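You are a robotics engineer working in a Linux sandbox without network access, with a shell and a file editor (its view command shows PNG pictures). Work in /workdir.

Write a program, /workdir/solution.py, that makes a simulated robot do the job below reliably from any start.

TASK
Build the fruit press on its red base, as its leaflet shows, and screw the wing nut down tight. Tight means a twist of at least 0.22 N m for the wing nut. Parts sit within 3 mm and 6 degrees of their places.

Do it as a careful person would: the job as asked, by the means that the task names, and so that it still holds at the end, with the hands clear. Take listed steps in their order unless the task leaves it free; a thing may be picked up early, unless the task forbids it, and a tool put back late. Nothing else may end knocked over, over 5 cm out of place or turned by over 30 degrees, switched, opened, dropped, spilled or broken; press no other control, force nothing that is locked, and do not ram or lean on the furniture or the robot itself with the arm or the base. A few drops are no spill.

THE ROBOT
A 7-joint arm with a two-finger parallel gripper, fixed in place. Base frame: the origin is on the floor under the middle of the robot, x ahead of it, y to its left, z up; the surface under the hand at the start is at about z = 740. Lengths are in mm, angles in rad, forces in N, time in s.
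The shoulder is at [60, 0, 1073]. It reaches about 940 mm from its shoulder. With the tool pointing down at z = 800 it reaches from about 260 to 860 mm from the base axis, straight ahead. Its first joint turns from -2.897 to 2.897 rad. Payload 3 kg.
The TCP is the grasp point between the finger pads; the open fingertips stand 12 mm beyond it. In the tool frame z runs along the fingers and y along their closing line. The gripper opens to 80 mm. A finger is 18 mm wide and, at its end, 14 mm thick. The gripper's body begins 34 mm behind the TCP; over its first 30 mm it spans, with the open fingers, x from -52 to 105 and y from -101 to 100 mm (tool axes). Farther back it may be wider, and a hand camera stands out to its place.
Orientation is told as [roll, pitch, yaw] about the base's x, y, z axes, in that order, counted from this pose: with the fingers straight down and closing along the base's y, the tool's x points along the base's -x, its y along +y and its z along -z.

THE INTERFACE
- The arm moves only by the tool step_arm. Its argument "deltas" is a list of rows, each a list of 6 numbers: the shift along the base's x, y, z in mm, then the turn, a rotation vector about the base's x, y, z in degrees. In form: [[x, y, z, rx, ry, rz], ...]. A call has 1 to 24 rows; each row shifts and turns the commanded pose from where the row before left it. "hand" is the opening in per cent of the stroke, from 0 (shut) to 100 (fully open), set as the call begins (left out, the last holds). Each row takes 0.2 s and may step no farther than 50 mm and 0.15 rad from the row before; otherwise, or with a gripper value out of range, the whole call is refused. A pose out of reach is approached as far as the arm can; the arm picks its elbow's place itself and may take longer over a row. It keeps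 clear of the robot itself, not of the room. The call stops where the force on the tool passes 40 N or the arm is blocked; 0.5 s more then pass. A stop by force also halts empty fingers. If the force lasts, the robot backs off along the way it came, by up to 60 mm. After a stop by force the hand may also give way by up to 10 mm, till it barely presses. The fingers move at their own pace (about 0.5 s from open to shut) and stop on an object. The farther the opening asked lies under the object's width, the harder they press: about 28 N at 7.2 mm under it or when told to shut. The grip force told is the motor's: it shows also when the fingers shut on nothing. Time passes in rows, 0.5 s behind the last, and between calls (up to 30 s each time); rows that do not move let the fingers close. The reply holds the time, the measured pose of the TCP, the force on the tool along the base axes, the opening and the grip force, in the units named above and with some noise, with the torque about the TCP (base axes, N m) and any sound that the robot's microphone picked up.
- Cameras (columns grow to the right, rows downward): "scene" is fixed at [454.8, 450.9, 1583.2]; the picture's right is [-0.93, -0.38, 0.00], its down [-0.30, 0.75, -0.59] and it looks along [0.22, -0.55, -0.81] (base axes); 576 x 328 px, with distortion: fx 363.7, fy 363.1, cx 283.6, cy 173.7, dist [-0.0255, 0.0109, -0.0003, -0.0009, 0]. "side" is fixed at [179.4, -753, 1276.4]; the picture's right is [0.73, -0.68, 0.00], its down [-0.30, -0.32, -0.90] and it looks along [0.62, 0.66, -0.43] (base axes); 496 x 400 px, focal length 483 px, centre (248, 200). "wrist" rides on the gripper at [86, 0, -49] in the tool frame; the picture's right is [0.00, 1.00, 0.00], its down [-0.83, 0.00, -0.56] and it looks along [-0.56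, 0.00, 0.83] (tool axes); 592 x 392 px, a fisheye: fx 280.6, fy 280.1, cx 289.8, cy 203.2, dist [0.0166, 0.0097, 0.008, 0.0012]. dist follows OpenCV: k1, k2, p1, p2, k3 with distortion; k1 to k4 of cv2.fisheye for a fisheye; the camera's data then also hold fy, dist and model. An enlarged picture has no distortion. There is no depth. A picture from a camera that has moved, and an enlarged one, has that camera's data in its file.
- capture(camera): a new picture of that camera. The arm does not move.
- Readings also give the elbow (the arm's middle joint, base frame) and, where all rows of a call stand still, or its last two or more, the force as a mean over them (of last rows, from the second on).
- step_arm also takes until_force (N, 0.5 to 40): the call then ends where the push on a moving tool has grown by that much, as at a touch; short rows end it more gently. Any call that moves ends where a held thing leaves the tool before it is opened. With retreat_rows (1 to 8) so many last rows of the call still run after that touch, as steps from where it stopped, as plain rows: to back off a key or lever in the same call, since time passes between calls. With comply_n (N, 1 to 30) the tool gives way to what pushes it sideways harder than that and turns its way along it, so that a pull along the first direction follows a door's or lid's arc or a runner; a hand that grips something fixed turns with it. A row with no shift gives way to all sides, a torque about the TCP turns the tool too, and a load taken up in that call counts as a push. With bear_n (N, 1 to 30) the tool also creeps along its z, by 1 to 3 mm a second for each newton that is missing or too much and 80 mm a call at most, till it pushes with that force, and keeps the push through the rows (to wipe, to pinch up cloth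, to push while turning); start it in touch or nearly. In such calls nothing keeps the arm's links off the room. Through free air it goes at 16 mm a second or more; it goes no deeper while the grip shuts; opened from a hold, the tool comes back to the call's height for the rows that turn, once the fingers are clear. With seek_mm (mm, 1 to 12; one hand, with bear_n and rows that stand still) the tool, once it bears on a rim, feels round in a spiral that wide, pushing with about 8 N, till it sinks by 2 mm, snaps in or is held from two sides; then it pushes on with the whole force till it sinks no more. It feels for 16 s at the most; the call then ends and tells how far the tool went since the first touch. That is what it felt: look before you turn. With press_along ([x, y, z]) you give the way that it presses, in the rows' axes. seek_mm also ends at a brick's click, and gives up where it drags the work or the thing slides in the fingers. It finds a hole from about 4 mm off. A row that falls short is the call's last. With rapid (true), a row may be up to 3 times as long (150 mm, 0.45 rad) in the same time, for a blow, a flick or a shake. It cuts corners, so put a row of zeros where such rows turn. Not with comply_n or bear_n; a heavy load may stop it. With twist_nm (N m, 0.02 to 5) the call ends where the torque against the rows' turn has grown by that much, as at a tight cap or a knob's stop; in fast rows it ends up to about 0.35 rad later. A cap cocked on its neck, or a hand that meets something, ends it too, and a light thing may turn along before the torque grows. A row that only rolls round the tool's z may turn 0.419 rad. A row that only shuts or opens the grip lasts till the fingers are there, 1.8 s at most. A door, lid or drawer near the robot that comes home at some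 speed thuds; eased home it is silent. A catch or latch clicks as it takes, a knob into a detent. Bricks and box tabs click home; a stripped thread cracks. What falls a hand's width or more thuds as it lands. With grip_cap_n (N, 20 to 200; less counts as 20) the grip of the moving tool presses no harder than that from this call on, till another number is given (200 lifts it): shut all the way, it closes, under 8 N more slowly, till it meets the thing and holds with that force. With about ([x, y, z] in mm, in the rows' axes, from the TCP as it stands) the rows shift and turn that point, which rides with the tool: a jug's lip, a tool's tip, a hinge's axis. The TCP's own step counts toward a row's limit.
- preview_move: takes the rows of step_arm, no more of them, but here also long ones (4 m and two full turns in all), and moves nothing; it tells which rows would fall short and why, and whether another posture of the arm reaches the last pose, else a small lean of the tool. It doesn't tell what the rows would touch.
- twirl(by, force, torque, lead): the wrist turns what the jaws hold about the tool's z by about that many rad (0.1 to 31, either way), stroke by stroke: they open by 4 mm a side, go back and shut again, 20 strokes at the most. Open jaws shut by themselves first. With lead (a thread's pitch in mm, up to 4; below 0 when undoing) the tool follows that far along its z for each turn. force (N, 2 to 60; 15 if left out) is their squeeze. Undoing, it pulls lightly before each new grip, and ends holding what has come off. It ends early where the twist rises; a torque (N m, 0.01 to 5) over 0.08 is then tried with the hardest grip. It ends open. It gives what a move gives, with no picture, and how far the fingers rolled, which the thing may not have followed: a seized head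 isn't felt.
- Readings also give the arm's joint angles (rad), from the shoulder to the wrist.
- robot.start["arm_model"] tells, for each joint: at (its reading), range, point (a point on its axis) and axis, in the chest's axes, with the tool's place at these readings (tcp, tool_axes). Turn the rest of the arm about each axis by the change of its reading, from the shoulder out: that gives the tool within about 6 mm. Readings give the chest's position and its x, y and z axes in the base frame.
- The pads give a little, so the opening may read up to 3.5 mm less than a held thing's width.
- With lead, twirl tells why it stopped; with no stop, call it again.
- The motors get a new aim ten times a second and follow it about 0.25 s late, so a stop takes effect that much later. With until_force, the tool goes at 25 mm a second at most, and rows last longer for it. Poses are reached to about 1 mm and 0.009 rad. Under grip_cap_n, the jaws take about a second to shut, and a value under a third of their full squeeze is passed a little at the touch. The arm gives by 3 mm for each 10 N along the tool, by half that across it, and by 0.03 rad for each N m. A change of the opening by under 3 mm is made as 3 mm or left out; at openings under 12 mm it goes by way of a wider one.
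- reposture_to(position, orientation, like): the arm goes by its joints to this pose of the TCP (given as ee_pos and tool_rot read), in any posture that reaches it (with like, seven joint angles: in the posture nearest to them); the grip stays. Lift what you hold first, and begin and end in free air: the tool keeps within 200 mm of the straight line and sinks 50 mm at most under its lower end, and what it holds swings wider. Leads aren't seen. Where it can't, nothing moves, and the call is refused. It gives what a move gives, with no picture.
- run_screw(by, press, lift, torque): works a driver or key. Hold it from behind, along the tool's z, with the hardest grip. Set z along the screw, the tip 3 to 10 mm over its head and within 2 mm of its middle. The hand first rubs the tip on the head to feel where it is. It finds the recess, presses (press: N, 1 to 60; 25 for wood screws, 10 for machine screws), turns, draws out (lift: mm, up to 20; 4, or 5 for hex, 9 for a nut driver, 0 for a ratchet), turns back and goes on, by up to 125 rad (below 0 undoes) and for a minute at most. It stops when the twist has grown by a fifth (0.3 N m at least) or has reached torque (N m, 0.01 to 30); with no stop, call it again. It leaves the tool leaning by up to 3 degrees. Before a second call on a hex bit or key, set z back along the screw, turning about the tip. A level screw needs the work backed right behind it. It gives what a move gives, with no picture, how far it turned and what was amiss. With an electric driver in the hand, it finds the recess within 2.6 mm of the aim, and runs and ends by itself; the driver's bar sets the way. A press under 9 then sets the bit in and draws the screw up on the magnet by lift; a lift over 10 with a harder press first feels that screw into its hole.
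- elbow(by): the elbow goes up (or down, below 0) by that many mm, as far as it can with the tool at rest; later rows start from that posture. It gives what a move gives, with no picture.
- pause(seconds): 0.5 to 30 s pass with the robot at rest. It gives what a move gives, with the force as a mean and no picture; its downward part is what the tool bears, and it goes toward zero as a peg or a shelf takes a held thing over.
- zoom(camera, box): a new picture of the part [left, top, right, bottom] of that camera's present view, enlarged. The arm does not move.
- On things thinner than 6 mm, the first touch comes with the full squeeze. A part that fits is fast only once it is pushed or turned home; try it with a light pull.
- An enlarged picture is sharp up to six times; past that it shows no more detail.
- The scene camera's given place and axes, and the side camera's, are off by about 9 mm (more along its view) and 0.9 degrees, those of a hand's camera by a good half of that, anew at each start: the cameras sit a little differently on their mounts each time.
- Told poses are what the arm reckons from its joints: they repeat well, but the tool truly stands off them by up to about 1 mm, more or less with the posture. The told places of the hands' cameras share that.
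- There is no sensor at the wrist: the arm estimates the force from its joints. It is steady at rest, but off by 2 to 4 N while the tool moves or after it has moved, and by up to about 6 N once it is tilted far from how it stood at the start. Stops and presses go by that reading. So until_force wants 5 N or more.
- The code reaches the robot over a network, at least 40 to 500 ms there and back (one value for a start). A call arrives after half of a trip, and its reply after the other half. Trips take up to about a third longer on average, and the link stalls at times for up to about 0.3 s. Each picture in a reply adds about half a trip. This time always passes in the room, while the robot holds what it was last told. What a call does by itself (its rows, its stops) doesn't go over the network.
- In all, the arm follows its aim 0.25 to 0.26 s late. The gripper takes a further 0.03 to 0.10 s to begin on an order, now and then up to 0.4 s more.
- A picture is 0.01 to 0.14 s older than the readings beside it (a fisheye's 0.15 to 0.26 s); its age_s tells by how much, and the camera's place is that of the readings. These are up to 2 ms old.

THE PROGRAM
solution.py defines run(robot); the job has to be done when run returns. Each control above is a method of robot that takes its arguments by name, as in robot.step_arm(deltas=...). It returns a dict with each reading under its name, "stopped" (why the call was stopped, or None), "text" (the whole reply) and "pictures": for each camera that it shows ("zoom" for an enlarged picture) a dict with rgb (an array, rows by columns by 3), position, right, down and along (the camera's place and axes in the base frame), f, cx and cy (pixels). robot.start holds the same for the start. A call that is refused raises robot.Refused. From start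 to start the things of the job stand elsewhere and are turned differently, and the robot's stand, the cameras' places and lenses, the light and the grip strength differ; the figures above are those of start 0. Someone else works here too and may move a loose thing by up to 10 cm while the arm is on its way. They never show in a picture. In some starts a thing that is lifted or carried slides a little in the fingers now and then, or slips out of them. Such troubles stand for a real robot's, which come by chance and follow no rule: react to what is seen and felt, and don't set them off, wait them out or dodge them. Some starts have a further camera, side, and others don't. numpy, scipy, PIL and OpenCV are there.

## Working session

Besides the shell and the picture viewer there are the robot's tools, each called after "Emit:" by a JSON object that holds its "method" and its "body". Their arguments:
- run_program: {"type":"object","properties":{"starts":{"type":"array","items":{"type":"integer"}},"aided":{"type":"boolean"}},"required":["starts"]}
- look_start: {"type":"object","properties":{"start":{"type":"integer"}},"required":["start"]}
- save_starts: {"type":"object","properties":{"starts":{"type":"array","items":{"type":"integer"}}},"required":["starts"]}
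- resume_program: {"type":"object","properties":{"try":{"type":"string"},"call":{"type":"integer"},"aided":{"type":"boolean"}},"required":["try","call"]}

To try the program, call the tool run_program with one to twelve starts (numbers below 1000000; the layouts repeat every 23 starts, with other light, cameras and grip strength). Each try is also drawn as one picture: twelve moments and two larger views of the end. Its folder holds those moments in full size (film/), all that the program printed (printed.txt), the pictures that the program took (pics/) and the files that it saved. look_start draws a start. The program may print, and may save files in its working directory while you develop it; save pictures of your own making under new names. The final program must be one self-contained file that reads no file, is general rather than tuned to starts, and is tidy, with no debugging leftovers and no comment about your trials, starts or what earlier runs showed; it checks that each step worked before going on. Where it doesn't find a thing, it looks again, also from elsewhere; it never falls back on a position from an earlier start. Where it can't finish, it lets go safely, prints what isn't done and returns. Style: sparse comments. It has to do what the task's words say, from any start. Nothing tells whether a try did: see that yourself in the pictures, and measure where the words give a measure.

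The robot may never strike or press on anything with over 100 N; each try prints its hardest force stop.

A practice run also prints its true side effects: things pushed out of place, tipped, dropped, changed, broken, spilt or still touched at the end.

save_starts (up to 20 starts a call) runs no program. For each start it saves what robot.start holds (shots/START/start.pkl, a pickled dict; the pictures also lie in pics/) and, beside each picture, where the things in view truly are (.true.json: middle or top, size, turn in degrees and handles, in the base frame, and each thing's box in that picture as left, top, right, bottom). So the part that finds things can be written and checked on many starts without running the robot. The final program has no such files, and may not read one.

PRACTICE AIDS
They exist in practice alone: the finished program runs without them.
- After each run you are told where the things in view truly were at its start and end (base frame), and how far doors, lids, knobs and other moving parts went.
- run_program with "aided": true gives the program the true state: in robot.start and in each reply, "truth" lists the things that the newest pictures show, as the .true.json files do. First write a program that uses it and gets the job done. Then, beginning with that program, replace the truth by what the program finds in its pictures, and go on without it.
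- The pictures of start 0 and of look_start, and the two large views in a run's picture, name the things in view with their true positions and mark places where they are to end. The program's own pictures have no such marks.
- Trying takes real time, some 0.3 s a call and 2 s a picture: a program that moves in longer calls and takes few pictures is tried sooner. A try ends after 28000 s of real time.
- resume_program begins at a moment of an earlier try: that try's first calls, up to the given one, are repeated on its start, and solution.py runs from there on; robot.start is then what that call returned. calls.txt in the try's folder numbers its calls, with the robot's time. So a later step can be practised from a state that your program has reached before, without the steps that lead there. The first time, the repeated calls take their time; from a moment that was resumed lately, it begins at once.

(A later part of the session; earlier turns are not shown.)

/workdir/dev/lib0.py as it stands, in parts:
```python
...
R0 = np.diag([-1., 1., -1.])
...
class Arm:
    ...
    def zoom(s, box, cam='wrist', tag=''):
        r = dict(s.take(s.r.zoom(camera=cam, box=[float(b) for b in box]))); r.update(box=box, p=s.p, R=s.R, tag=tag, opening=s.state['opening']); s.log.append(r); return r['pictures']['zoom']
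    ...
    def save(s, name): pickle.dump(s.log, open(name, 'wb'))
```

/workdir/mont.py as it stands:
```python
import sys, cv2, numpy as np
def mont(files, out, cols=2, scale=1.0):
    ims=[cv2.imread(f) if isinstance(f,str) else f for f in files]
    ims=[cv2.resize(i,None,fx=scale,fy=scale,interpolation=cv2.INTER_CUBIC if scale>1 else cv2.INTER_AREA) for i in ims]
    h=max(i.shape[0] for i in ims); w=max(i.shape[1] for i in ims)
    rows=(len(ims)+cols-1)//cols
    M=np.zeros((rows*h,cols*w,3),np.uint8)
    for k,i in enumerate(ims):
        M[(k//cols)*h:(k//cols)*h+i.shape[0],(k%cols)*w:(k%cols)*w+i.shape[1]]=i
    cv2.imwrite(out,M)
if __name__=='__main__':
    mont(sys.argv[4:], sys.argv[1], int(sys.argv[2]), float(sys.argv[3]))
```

```bash
cd /workdir; d=$(ls -d runs/* | tail -1); echo $d; tail -45 $d/printed.txt | cut -c1-300; python3 mont.py pics/m1.png 3 0.8 $(ls $d/pics/*zoom.png | head -9);  python3 mont.py pics/m2.png 3 0.8 $(ls $d/pics/*zoom.png | tail -n +10 | head -9);  python3 mont.py pics/m3.png 4 0.7 $(ls $d/pics/*zoom.png | tail -n +19)
```

```text
runs/005_start1
go [386.7  69.  970. ] [ 0.  -0.4  0. ] err [ 13.03   7.8  130.5 ] [-0.1487  0.1309  0.2316] F [0.5, -0.1, -0.9] op 80.0 0.0 t 109.6
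go [386.7  69.  843.4] [ 0.  -0.4  0. ] err [ 13.13   7.6  130.89] [-0.1471  0.1331  0.2324] F [0.4, 1.2, -0.9] op 80.0 0.1 t 111.3
go [386.7  69.  970. ] [ 0.  -0.4  0. ] err [ 13.13   7.9  130.5 ] [-0.1462  0.1333  0.2327] F [-0.3, 0.1, -2.5] op 80.0 0.0 t 113.5
go [454.1  47.  970. ] [-1.3  0.4  0. ] err [ 13.39   7.91 130.9 ] [ 0.1456 -0.0244  0.2745] F [-0.2, 0.9, -1.5] op 80.0 0.1 t 116.8
go [454.1  47.  859.7] [-1.3  0.4  0. ] err [ 13.09   7.71 130.32] [ 0.1444 -0.0274  0.2667] F [0.2, 1.4, -3.3] op 80.0 0.0 t 118.5
go [ 454.1   47.  1000. ] [-1.3  0.4  0. ] err [ 12.69   8.11 131.  ] [ 0.1426 -0.0282  0.2668] F [0.4, 0.3, -2.6] op 80.0 0.1 t 121.0
go [613.6 145.5 965.9] [-0.61  0.    0.  ] err [ 13.61   8.47 130.46] [0.0356 0.1328 0.2725] F [1.0, 1.1, -2.5] op 80.0 0.0 t 123.5
go [684.9  95.7 974.5] [-0.61  0.5   0.  ] err [ 13.35   8.27 129.97] [0.1506 0.057  0.2619] F [0.3, 1.9, -1.9] op 80.0 0.1 t 126.7
go [628.4  61.6 965.9] [0.96 0.   0.  ] err [ 13.57   9.08 129.56] [-0.136   0.0339  0.2737] F [0.7, 2.3, -1.0] op 80.0 0.0 t 131.7
go [678.3 132.8 974.5] [0.96 0.5  0.  ] err [ 13.81   8.46 129.37] [-0.0519  0.1527  0.2665] F [0.4, 1.9, 0.0] op 80.0 0.1 t 134.9
go [ 450.    0. 1000.] [0. 0. 0.] err [ 13.3   8.6 128.8] [-0.0461  0.1293  0.2744] F [1.5, 2.0, -2.4] op 80.0 0.0 t 138.8
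go [ 450.    0. 1000.] [0. 0. 0.] err [ 13.4   8.1 129.1] [-0.0461  0.1293  0.2744] F [1.3, 1.2, -0.8] op 80.0 0.0 t 140.9
go [ 450.    0. 1000.] [0. 0. 0.] err [ 13.4   8.1 129.1] [-0.0461  0.1293  0.2744] F [1.4, 1.2, -0.8] op 40.0 0.0 t 143.9
go [ 450.    0. 1000.] [0. 0. 0.] err [ 13.4   8.1 129.1] [-0.0461  0.1293  0.2744] F [1.3, 1.2, -0.8] op 10.0 0.1 t 146.8
go [ 450.    0. 1000.] [0. 0. 0.] err [ 13.4   8.1 129.1] [-0.0461  0.1293  0.2744] F [1.3, 1.2, -0.8] op 0.0 18.4 t 149.7
would fall short: row 1 (row 1: the arm is stretched; short by 144.0 mm and 0.0 rad; no clear posture reaches the last pose from here)
go [ 500.    0. 1000.] [0. 0. 0.] err [ 13.9   8.5 129.3] [-0.0443  0.1316  0.2733] F [0.4, 1.0, 0.1] op 0.0 17.8 t 152.0
go [ 500.    0. 1000.] [-2.6  0.   0. ] err [ 13.5   8.8 129.1] [ 0.1094 -0.0896  0.2735] F [-0.4, -0.8, -1.1] op 0.0 18.2 t 157.1
clock: 157.1
ee_pos: [513.5, 8.8, 1129.1]
tool_rot: [-0.029, 0.138, -2.328]
contact_force: [-0.4, -0.8, -1.1]
wrist_torque: [0.07, -0.14, 0.01]
opening: 0.0
finger_force: 18.2
joint angles: [-0.597, -0.419, 0.504, 2.313, 0.358, 1.166, 2.066]
elbow: [30.0, 68.0, 1391.1]
joints allow a turn about the tool's z of: [0.0, -6.283]
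chest position: [-0.1, -0.0, 1072.9]
chest axes: [[1.0, 0.0, 0.0], [0.0, 1.0, 0.0], [0.0, 0.0, 1.0]]
go [ 500.    0. 1000.] [0. 0. 0.] err [ 13.6   8.4 129.8] [-0.048   0.1281  0.2756] F [1.2, 1.4, -1.4] op 0.0 18.4 t 162.0
go [ 400.    0. 1400.] [0. 0. 0.] err [ 18.3   8.1 112.8] [-0.046   0.1283  0.2754] F [0.7, 0.5, -1.6] op 0.0 18.0 t 165.1
clock: 165.1
ee_pos: [418.3, 8.1, 1512.8]
tool_rot: [-0.028, 0.133, 0.274]
contact_force: [0.7, 0.5, -1.6]
wrist_torque: [0.04, -0.05, 0.09]
opening: 0.0
finger_force: 18.0
joint angles: [-0.147, 0.188, 0.365, 0.443, -0.215, 2.642, -0.243]
elbow: [197.9, 9.0, 1368.8]
out of reach, approached as far as the arm can: row 10 (row 10: the arm is stretched; short by 17.0 mm and 0.0 rad)
joints allow a turn about the tool's z of: [2.269, -3.491]
chest position: [0.1, -0.0, 1072.9]
chest axes: [[1.0, 0.0, -0.0002], [0.0, 1.0, 0.0], [0.0002, 0.0, 1.0]]
```

```bash
cd /workdir; d=$(ls -d runs/* | tail -1); python3 - <<EOF
import re
prev=None
for l in open('$d/printed.txt'):
    if l.startswith('go'):
        e=[float(x) for x in re.search(r'err \[(.*?)\]',l).group(1).split()]
        if prev is not None and max(abs(a-b) for a,b in zip(e,prev))>3: print('JUMP',pl[:200],l[:200])
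        prev=e; pl=l
EOF
```

```text
JUMP go [ 593.7 -457.   970. ] [ 0.  -0.4  0. ] err [-1.17  1.7  -0.7 ] [-0.0028  0.002   0.0028] F [-0.6, -0.8, -1.0] op 80.0 0.0 t 73.8
 go [ 661.1 -479.   970. ] [-1.3  0.4  0. ] err [-17.21   7.31  -0.8 ] [-0.1557 -0.0695  0.2747] F [-0.2, -0.4, -1.6] op 80.0 0.1 t 76.7

JUMP go [386.1 -99.  970. ] [0. 0. 0.] err [-17.81   6.7   -0.3 ] [-0.0841 -0.1683  0.263 ] F [0.3, 0.3, -2.3] op 80.0 0.1 t 88.9
 go [345.7 -99.  970. ] [ 0.  -0.4  0. ] err [12.83  7.2  -0.8 ] [-0.1511  0.1324  0.2341] F [0.5, -0.9, -1.9] op 80.0 0.1 t 90.3

JUMP go [345.7 -99.  970. ] [ 0.  -0.4  0. ] err [12.83  7.2  -0.8 ] [-0.1511  0.1324  0.2341] F [0.5, -0.9, -1.9] op 80.0 0.1 t 90.3
 go [345.7 -99.  837.4] [ 0.  -0.4  0. ] err [ 12.83   7.1  130.99] [-0.1511  0.1324  0.2341] F [0.1, -0.6, 0.6] op 80.0 0.1 t 91.5

JUMP go [ 500.    0. 1000.] [0. 0. 0.] err [ 13.6   8.4 129.8] [-0.048   0.1281  0.2756] F [1.2, 1.4, -1.4] op 0.0 18.4 t 162.0
 go [ 400.    0. 1400.] [0. 0. 0.] err [ 18.3   8.1 112.8] [-0.046   0.1283  0.2754] F [0.7, 0.5, -1.6] op 0.0 18.0 t 165.1
```

View /workdir/pics/m1.png

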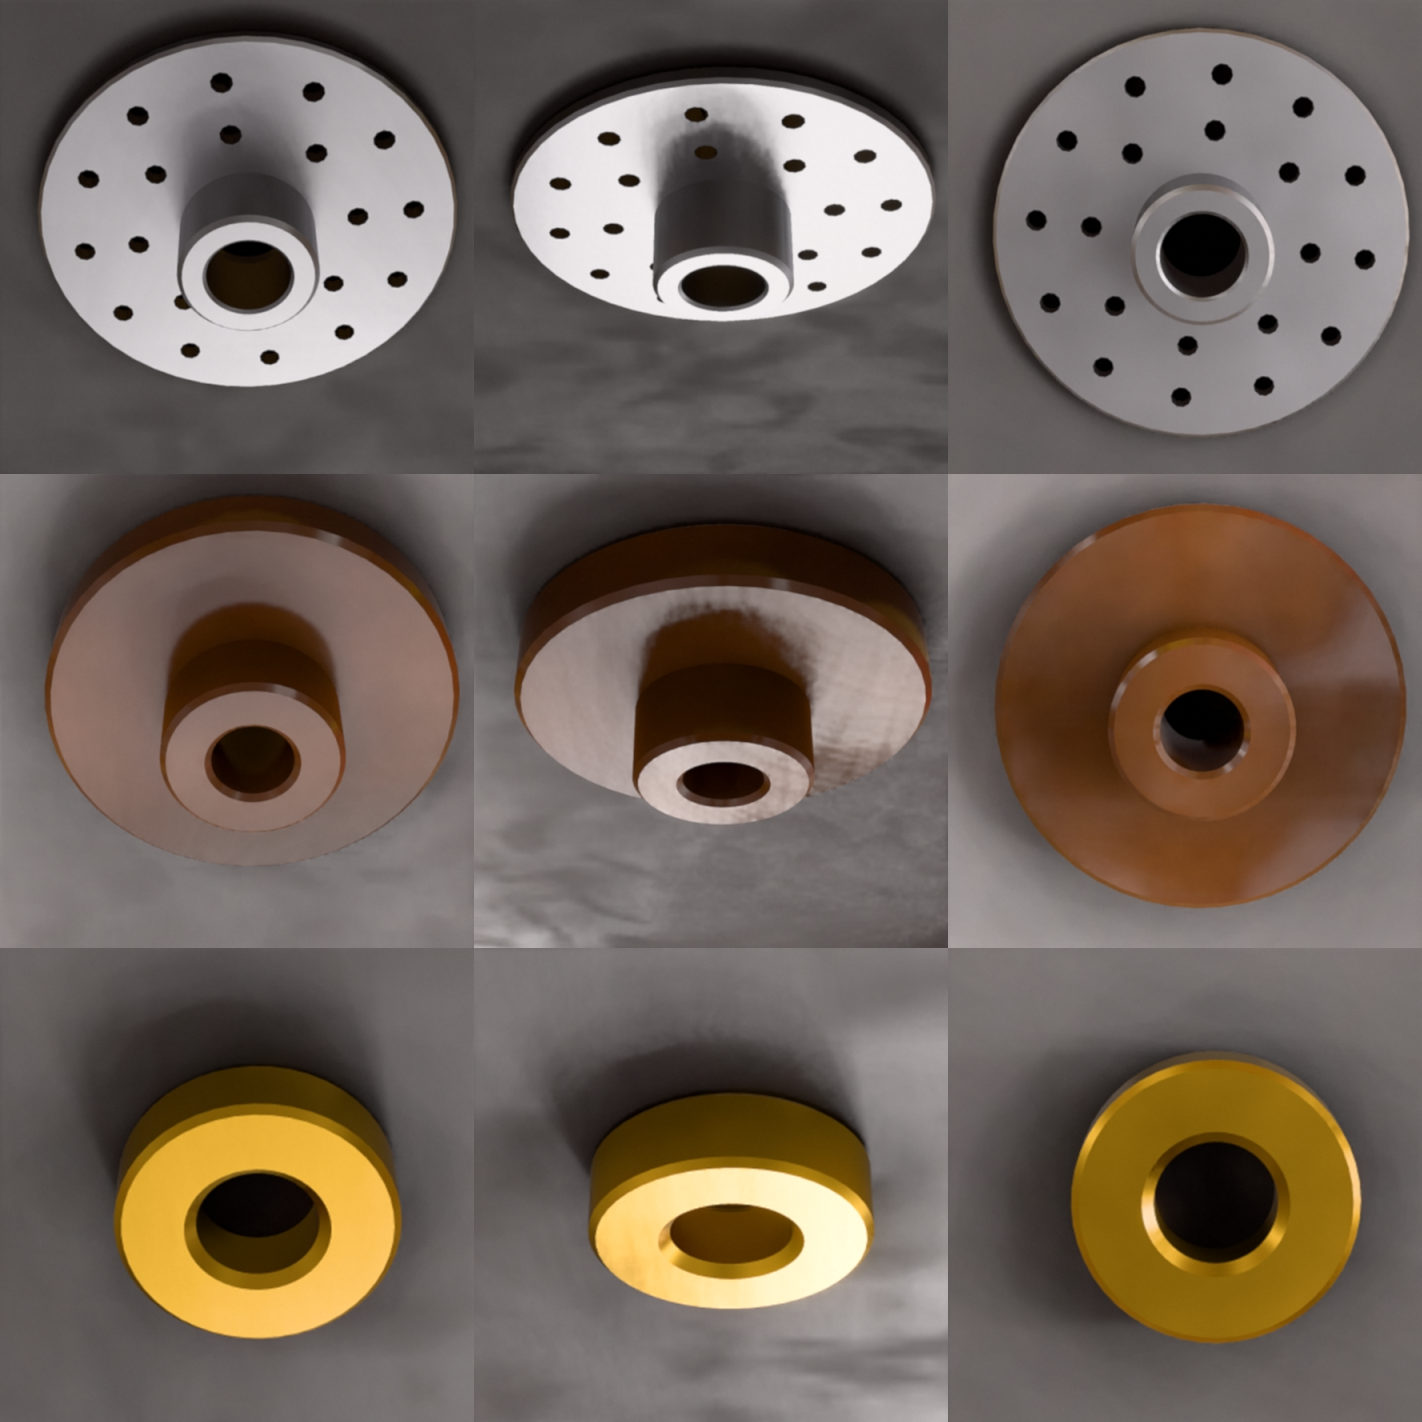

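View /workdir/pics/m3.png

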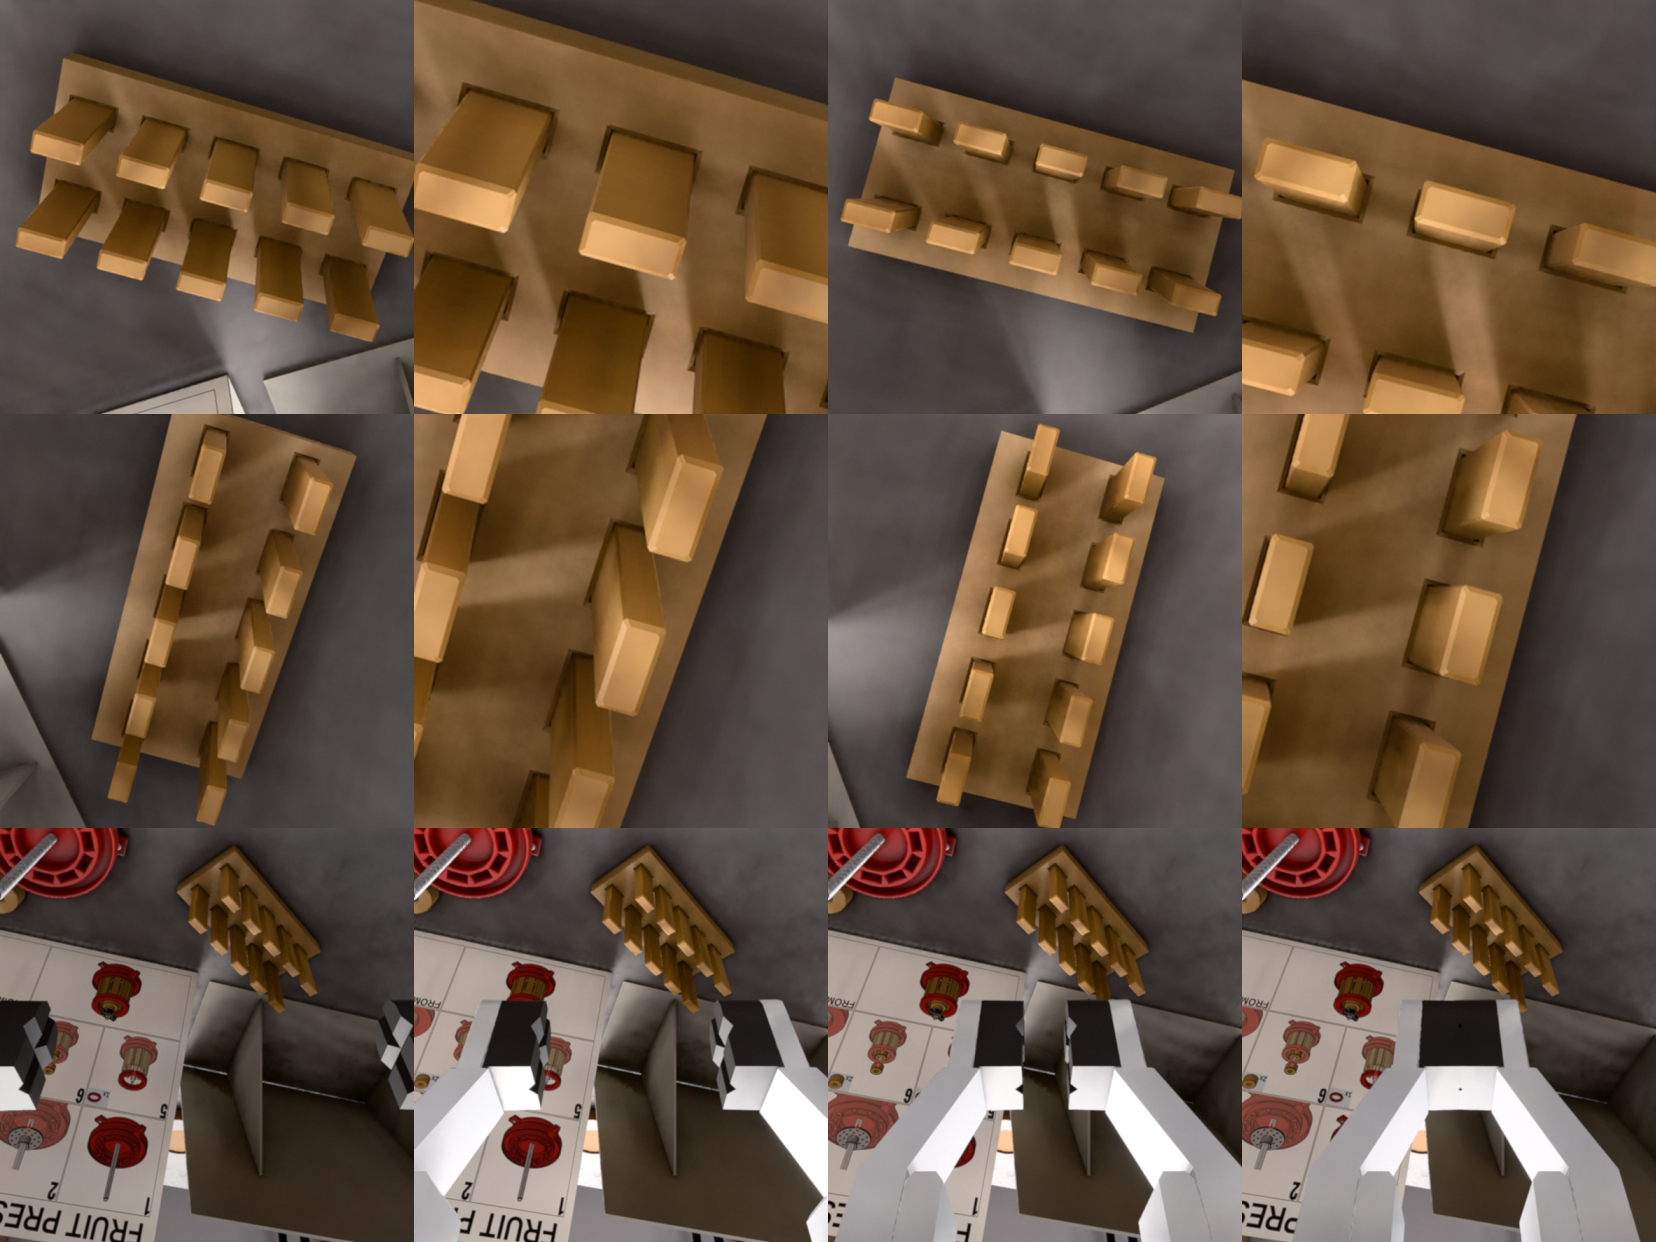

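```bash
cd /workdir; d=runs/005_start1; Z=($(ls $d/pics/*zoom.png)); python3 mont.py pics/m2.png 3 0.75 ${Z[9]} ${Z[10]} ${Z[12]} ${Z[15]} ${Z[16]} ${Z[17]}
```

```text
(no output)
```

View /workdir/pics/m2.png

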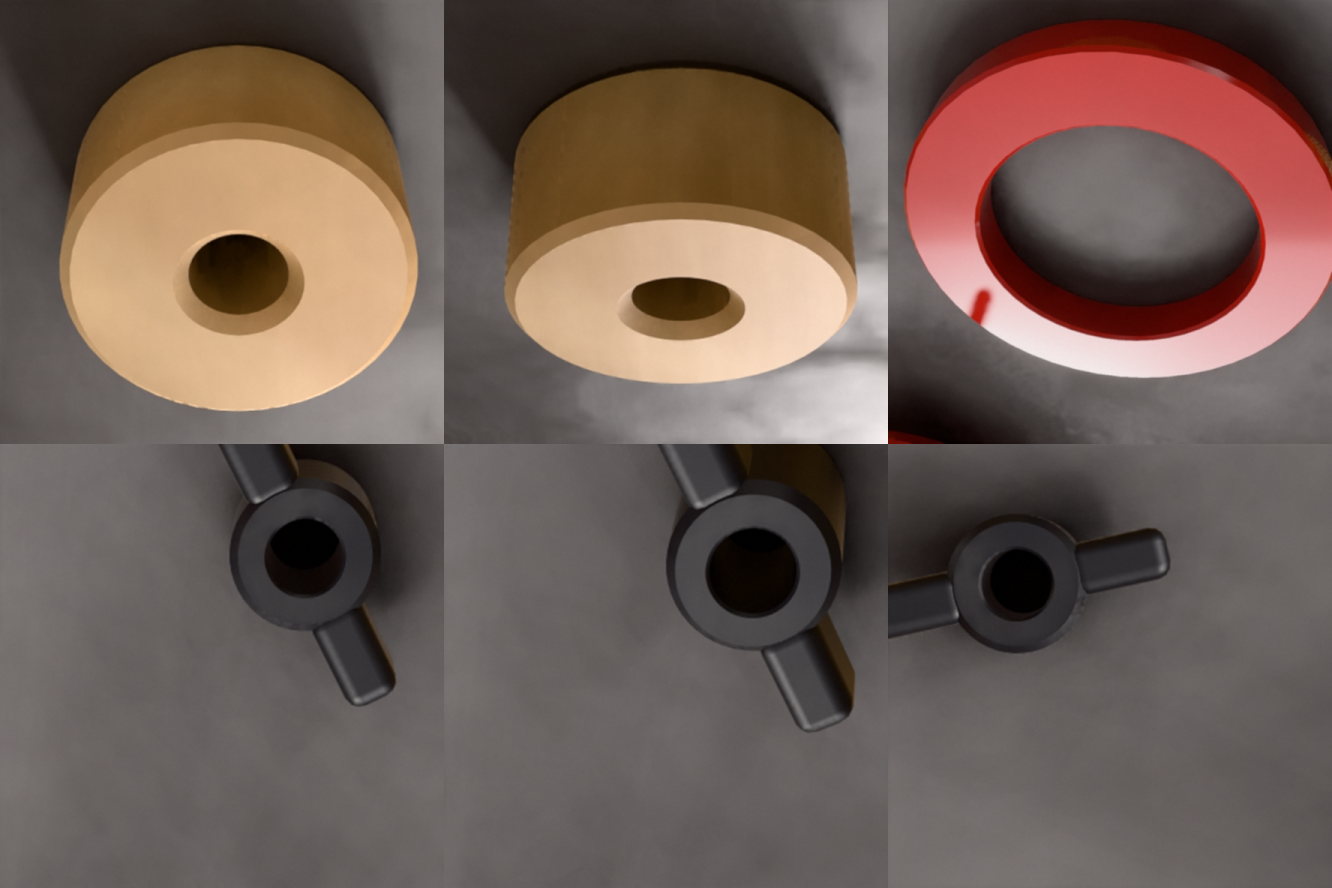

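```bash
cd /workdir; cat > dev/v0.py <<'EOF'
import numpy as np, cv2, json, pickle, glob
from scipy.spatial.transform import Rotation as Rot
from scipy.optimize import least_squares
def load(png):
    d=json.load(open(png[:-4]+'.json')); d['rgb']=cv2.imread(png)[...,::-1].copy(); return d
class View:
    def __init__(s, pic, mount=np.zeros(6)):
        s.pic=pic; s.rgb=pic['rgb']; s.img=cv2.GaussianBlur(np.sqrt(s.rgb.astype(np.float32)*255),(0,0),.8)
        s.R0=Rot.from_matrix(np.array([pic['right'],pic['down'],pic['along']]).T).as_matrix(); s.p0=np.array(pic['position'],float)
        s.set(mount)
    def set(s,m):
        s.R=s.R0@Rot.from_rotvec(np.asarray(m[3:])*.01).as_matrix(); s.p=s.p0+s.R0@m[:3]
    def px(s,P):
        q=(np.asarray(P,float)-s.p)@s.R; c=s.pic
        if c.get('model')=='fisheye':
            r=np.hypot(q[...,0],q[...,1])+1e-9; t=np.arctan2(r,q[...,2]); k=c['dist']
            g=t*(1+k[0]*t**2+k[1]*t**4+k[2]*t**6+k[3]*t**8)/r
        else: g=1/np.maximum(q[...,2],1e-3)
        return np.stack([c['f']*g*q[...,0]+c['cx']-.5,c.get('fy',c['f'])*g*q[...,1]+c['cy']-.5],-1)
    def ray(s,u):
        c=s.pic; d=s.R@[(u[0]+.5-c['cx'])/c['f'],(u[1]+.5-c['cy'])/c['f'],1]; return d/np.linalg.norm(d)
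    def onz(s,u,z):
        d=s.ray(u); return s.p+d*(z-s.p[2])/d[2]
    def at(s,u,img=None):
        return cv2.remap(s.img if img is None else img,u[...,0].astype(np.float32),u[...,1].astype(np.float32),cv2.INTER_LINEAR,borderMode=cv2.BORDER_REPLICATE)
    def flat(s,c,half,res,yaw=0):
        g=np.arange(-half,half+res/2,res); X,Y=np.meshgrid(g,g); cs,sn=np.cos(yaw),np.sin(yaw)
        P=np.stack([c[0]+cs*X-sn*Y,c[1]+sn*X+cs*Y,0*X+c[2]],-1); return s.at(s.px(P),s.rgb)
    def find(s,P,T,reach):
        u=s.px(P); t=s.px(P+T*.05)-u; t/=np.linalg.norm(t,axis=1,keepdims=True)+1e-9; n=t[:,::-1]*[1,-1]
        o=np.arange(-reach-2,reach+2.01,.5)
        pr=sum(s.at(u[:,None]+n[:,None]*o[None,:,None]+t[:,None]*k) for k in(-1.5,0,1.5))/3
        g=np.linalg.norm(pr[:,2:]-pr[:,:-2],axis=2); o=o[1:-1]
        pk=(g[:,1:-1]>=g[:,2:])&(g[:,1:-1]>g[:,:-2])
        sc=pk*np.sqrt(g[:,1:-1])*np.exp(-.5*(o[1:-1]/reach*1.5)**2); i=sc.argmax(1)+1; r=np.arange(len(u))
        a,b,c=g[r,i-1],g[r,i],g[r,i+1]; d=o[i]+.25*(a-c)/np.minimum(a-2*b+c,-1e-6)
        h,w=s.rgb.shape[:2]
        ok=pk[r,i-1]&(b>2.)&(u[:,0]>3)&(u[:,1]>3)&(u[:,0]<w-4)&(u[:,1]<h-4)
        return u+n*d[:,None],n,ok,b
def circle(r,z,n=60,a0=0,a1=2*np.pi):
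    a=a0+(np.arange(n)+.5)*(a1-a0)/n; return np.c_[r*np.cos(a),r*np.sin(a),0*a+z],np.c_[-np.sin(a),np.cos(a),0*a]
def line(a,b,n=5):
    a,b=np.array(a,float),np.array(b,float); k=(np.arange(n)[:,None]+1)/(n+1); return a+(b-a)*k,np.tile((b-a)/np.linalg.norm(b-a),(n,1))
def join(L): return np.vstack([l[0] for l in L]),np.vstack([l[1] for l in L])
def rect(cx,cy,a,b,z,n=(3,6)):
    c=[[cx-a/2,cy-b/2,z],[cx+a/2,cy-b/2,z],[cx+a/2,cy+b/2,z],[cx-a/2,cy+b/2,z]]
    return join([line(c[i],c[(i+1)%4],n[i%2]) for i in range(4)])
def place(m,p,yaw=0):
    R=Rot.from_euler('z',yaw).as_matrix(); return m[0]@R.T+p,m[1]@R.T
def fit(views,model,x,sched,mount=None,verbose=True):
    x=np.array(x,float)
    for reach in sched:
        if mount is not None:
            for v in views: v.set(x[mount])
        obs=[v.find(*model(x,v),reach) for v in views]
        def res(x):
            out=[]
            for v,(u,n,ok,b) in zip(views,obs):
                if mount is not None: v.set(x[mount])
                out.append((((v.px(model(x,v)[0])-u)*n).sum(1))[ok])
            return np.concatenate(out)
        r=least_squares(res,x,loss='cauchy',f_scale=max(.4,reach/5),max_nfev=8); x=r.x
        e=res(x)
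    if verbose: print('n',len(e),'med',np.median(abs(e)).round(3),'inl',(abs(e)<1).mean().round(2))
    return x
def draw(v,P,scale=1,col=(0,255,0),im=None):
    if im is None: im=cv2.resize(v.rgb[...,::-1],None,fx=scale,fy=scale,interpolation=cv2.INTER_CUBIC).copy()
    for u in (v.px(P)+.5)*scale-.5:
        if np.all(abs(u)<5000): cv2.circle(im,tuple(np.round(u*16).astype(int)),14,col,-1,cv2.LINE_AA,4)
    return im
EOF
cat > dev/m1.py <<'EOF'
import sys; sys.path+=['/workdir/dev','/workdir']
from v0 import *; from mont import mont
np.set_printoptions(precision=2,suppress=True,linewidth=200)
Z=sorted(glob.glob('/workdir/runs/004_start1/pics/*zoom.png'))[:21]
V=[View(load(f)) for f in Z]
def tri(rs):
    A=sum(np.eye(3)-np.outer(d,d) for o,d in rs); b=sum((np.eye(3)-np.outer(d,d))@o for o,d in rs); return np.linalg.solve(A,b)
print(tri([(V[2].p,V[2].ray([274/.9,288/.9])),(V[5].p,V[5].ray([276/.9,294/.9])),(V[8].p,V[8].ray([269/.9,271/.9]))]))
print(tri([(V[1].p,V[1].ray([205/.9,34/.9])),(V[4].p,V[4].ray([211/.9,30/.9]))]))
ims=[V[i].flat([609,-148,788],85,.25)[...,::-1] for i in (3,12,15,0)]
mont(ims,'/workdir/pics/m1.png',2,1)
EOF
python3 dev/m1.py
```

```text
[ 610.83 -147.92  901.97]
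[ 559.72 -160.57  784.07]
```

View /workdir/pics/m1.png

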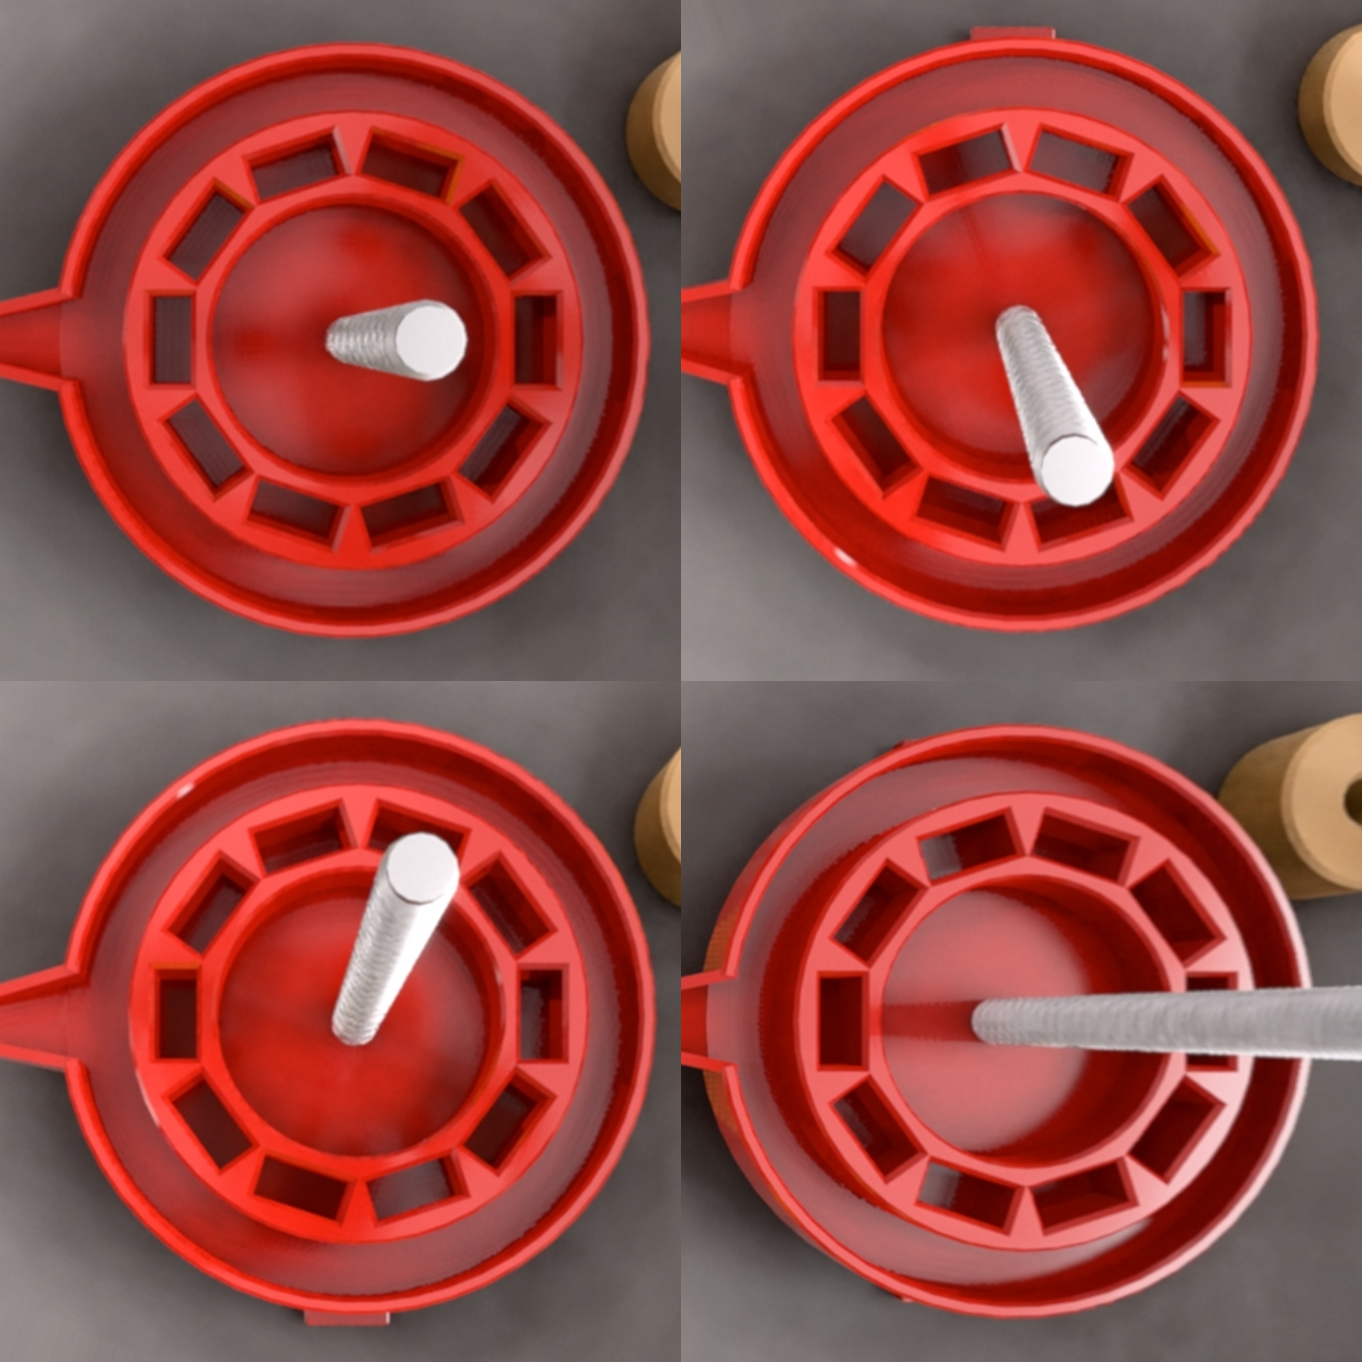

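```bash
cd /workdir; cat > dev/m2.py <<'EOF'
import sys; sys.path+=['/workdir/dev','/workdir']
from v0 import *; from mont import mont
np.set_printoptions(precision=2,suppress=True,linewidth=200)
Z=sorted(glob.glob('/workdir/runs/004_start1/pics/*zoom.png'))[:21]
V=[View(load(f)) for f in Z]
def base(d):
    rc,a,b,ro,ri=d
    return join([place(rect(rc,0,a,b,0),0,k*np.pi/5) for k in range(10)]+[circle(ro,0),circle(ri,0)])
W=[V[i] for i in range(21) if i%3==0]
d=[45.5,14,26,57.5,36.5]
x=np.r_[610,-148,788,0,np.zeros(6)]
x=fit(W,lambda x,v:place(base(d),x[:3],x[3]),x,[14,12,10,8,8,6,6,4,4,3],slice(4,10)); print(x)
W=[V[i] for i in range(21) if i%3<2]
M=lambda x,v:place(base(x[10:]),x[:3],x[3])
x=fit(W,M,np.r_[x,d],[6,4,4,3,3,2,2],slice(4,10)); print(x)
for v in V: v.set(x[4:10])
np.save('/workdir/dev/x1.npy',x)
for v in W: print(fit([v],lambda y,v:place(base(x[10:]),y[:3],y[3]),x[:4],[3,2,2],verbose=False)-x[:4])
def tri(rs):
    A=sum(np.eye(3)-np.outer(d,d) for o,d in rs); b=sum((np.eye(3)-np.outer(d,d))@o for o,d in rs); return np.linalg.solve(A,b)
T=tri([(V[2].p,V[2].ray([274/.9,288/.9])),(V[5].p,V[5].ray([276/.9,294/.9])),(V[8].p,V[8].ray([269/.9,271/.9]))]); print(T)
t=fit(V[2::3],lambda y,v:place(circle(y[3],0,30),y[:3]),np.r_[T,4.8],[12,8,6,4,3]); print(t)
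b=x[:3]
P=np.vstack([M(x,0)[0],place(circle(t[3],0,30),t[:3])[0]]+[place(circle(r,z-b[2],n),b)[0] for r,z,n in[(6,772,20),(35,772,60),(74,786,90)]])
mont([draw(V[i],P,1.2) for i in (1,4,6,8)],'/workdir/pics/m1.png',2,1)
EOF
python3 dev/m2.py
```

```text
n 1977 med 1.074 inl 0.47
[ 611.06 -150.33  784.94   -0.02    2.85    7.05    0.83    2.74   -1.69    1.32]
n 3954 med 0.297 inl 0.89
[ 611.2  -150.59  783.31   -0.     -2.23    0.86  -18.89    0.74   -0.11    0.55   49.68   14.24   27.22   61.53   39.82]
[-0.01  0.09  0.11 -0.  ]
[-0.02  0.07  0.06  0.  ]
[ 0.14 -0.07 -0.15  0.  ]
[-0.05  0.01  0.05 -0.  ]
[ 0.05 -0.07 -0.08 -0.  ]
[ 0.01 -0.21  0.13  0.  ]
[-0.02  0.05  0.36  0.  ]
[-0.01  0.17  0.42 -0.  ]
[ 0.    0.06 -0.28 -0.  ]
[-0.02  0.01 -0.12  0.  ]
[ 0.09 -0.06 -0.26  0.  ]
[-0.01 -0.05 -0.13 -0.  ]
[ 0.04  0.35  0.32 -0.  ]
[-0.13  0.33  0.07 -0.  ]
[ 611.51 -150.48  908.69]
n 179 med 0.942 inl 0.51
[ 611.25 -150.62  908.95    5.39]
```

View /workdir/pics/m1.png

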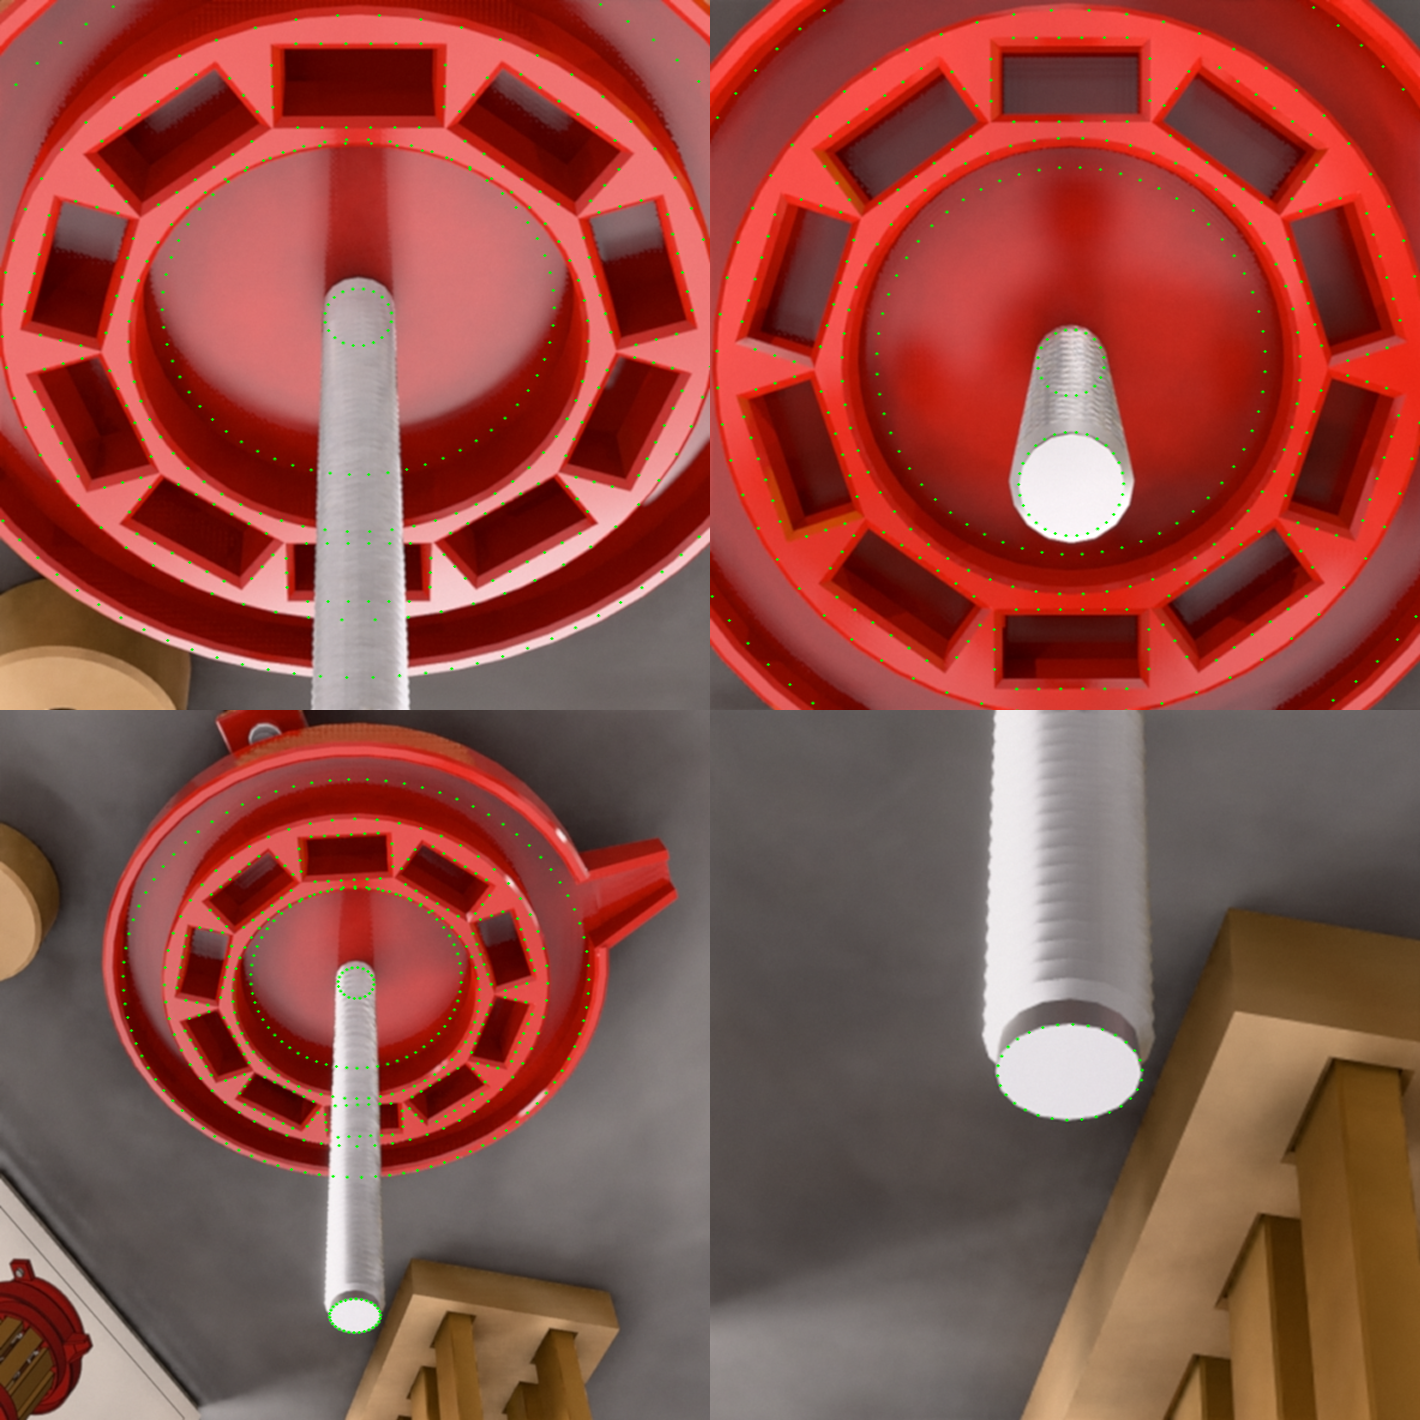

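```bash
cd /workdir; cat > dev/m2.py <<'EOF'
import sys; sys.path+=['/workdir/dev','/workdir']
from v0 import *; from mont import mont
np.set_printoptions(precision=2,suppress=True,linewidth=200)
Z=sorted(glob.glob('/workdir/runs/004_start1/pics/*zoom.png'))[:21]
V=[View(load(f)) for f in Z]
U=[View(load(f'/workdir/runs/003_start1/pics/{i}_zoom.png')) for i in ('032','037','041')]
def base(d):
    rc,a,b,ro,ri=d
    return join([place(rect(rc,0,a,b,0),0,k*np.pi/5) for k in range(10)]+[circle(ro,0),circle(ri,0)])
W=[V[i] for i in range(21) if i%3<2]
M=lambda x,v:place(base(x[10:]),x[:3],x[3])
x=np.load('/workdir/dev/x1.npy')
x[6]=-4; x[10:]*=(270+4)/(270+18.9)
x=fit(W+U*2,M,x,[10,8,6,4,4,3,3,2,2,2],slice(4,10)); print(x)
for v in V+U: v.set(x[4:10])
np.save('/workdir/dev/x2.npy',x)
for v in W+U: print(fit([v],lambda y,v:place(base(x[10:]),y[:3],y[3]),x[:4],[3,2,2],verbose=False)-x[:4])
def tri(rs):
    A=sum(np.eye(3)-np.outer(d,d) for o,d in rs); b=sum((np.eye(3)-np.outer(d,d))@o for o,d in rs); return np.linalg.solve(A,b)
T=tri([(V[2].p,V[2].ray([274/.9,288/.9])),(V[5].p,V[5].ray([276/.9,294/.9])),(V[8].p,V[8].ray([269/.9,271/.9]))]); print(T)
t=fit(V[2::3],lambda y,v:place(circle(y[3],0,30),y[:3]),np.r_[T,4.9],[12,8,6,4,3]); print(t)
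b=x[:3]
print('rim', fit(V[0::3],lambda y,v:place(join([circle(y[0],y[2]),circle(y[1],y[2])]),b),[75.5,73,-2],[6,4,3,2,2]))
print('foot', fit(V[1::3],lambda y,v:place(circle(y[0],y[1],20,np.arctan2(*(v.p-b)[1::-1])-1.2,np.arctan2(*(v.p-b)[1::-1])+1.2),b),[6,-14],[10,6,4,3,2,2]))
P=np.vstack([M(x,0)[0],place(circle(t[3],0,30),t[:3])[0]]+[place(circle(r,z-b[2],n),b)[0] for r,z,n in[(6,770,20),(35,770,60),(74,786,90)]])
mont([draw(v,P,1.2) for v in (V[1],U[2])],'/workdir/pics/m1.png',2,1)
EOF
python3 dev/m2.py
```

```text
n 5676 med 0.431 inl 0.76
[ 611.09 -150.42  784.41   -0.     -1.98    0.49   -0.82    0.63   -0.14    0.53   46.58   13.34   25.51   57.69   37.32]
[-0.02  0.08  0.07 -0.  ]
[-0.02  0.05  0.02  0.  ]
[ 0.14 -0.08 -0.21  0.  ]
[-0.05  0.   -0.01 -0.  ]
[ 0.03 -0.06 -0.13 -0.  ]
[-0.01 -0.19  0.08 -0.  ]
[-0.02  0.01  0.35  0.  ]
[-0.01  0.13  0.4  -0.  ]
[-0.03  0.13 -0.27 -0.  ]
[-0.05  0.08 -0.13  0.  ]
[ 0.1  -0.   -0.24  0.  ]
[-0.    0.01 -0.11 -0.  ]
[ 0.09  0.38  0.35 -0.  ]
[-0.07  0.37  0.13 -0.  ]
[ 0.52 -0.85 -0.89 -0.  ]
[-0.02 -0.45  0.29 -0.  ]
[ 1.81 -0.55 -1.06 -0.  ]
[ 611.29 -150.3   901.83]
n 181 med 0.843 inl 0.59
[ 611.07 -150.46  902.07    5.05]
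n 799 med 0.341 inl 0.84
rim [75.99 73.66 -4.08]
n 140 med 0.338 inl 0.91
foot [  6.1  -13.53]
```

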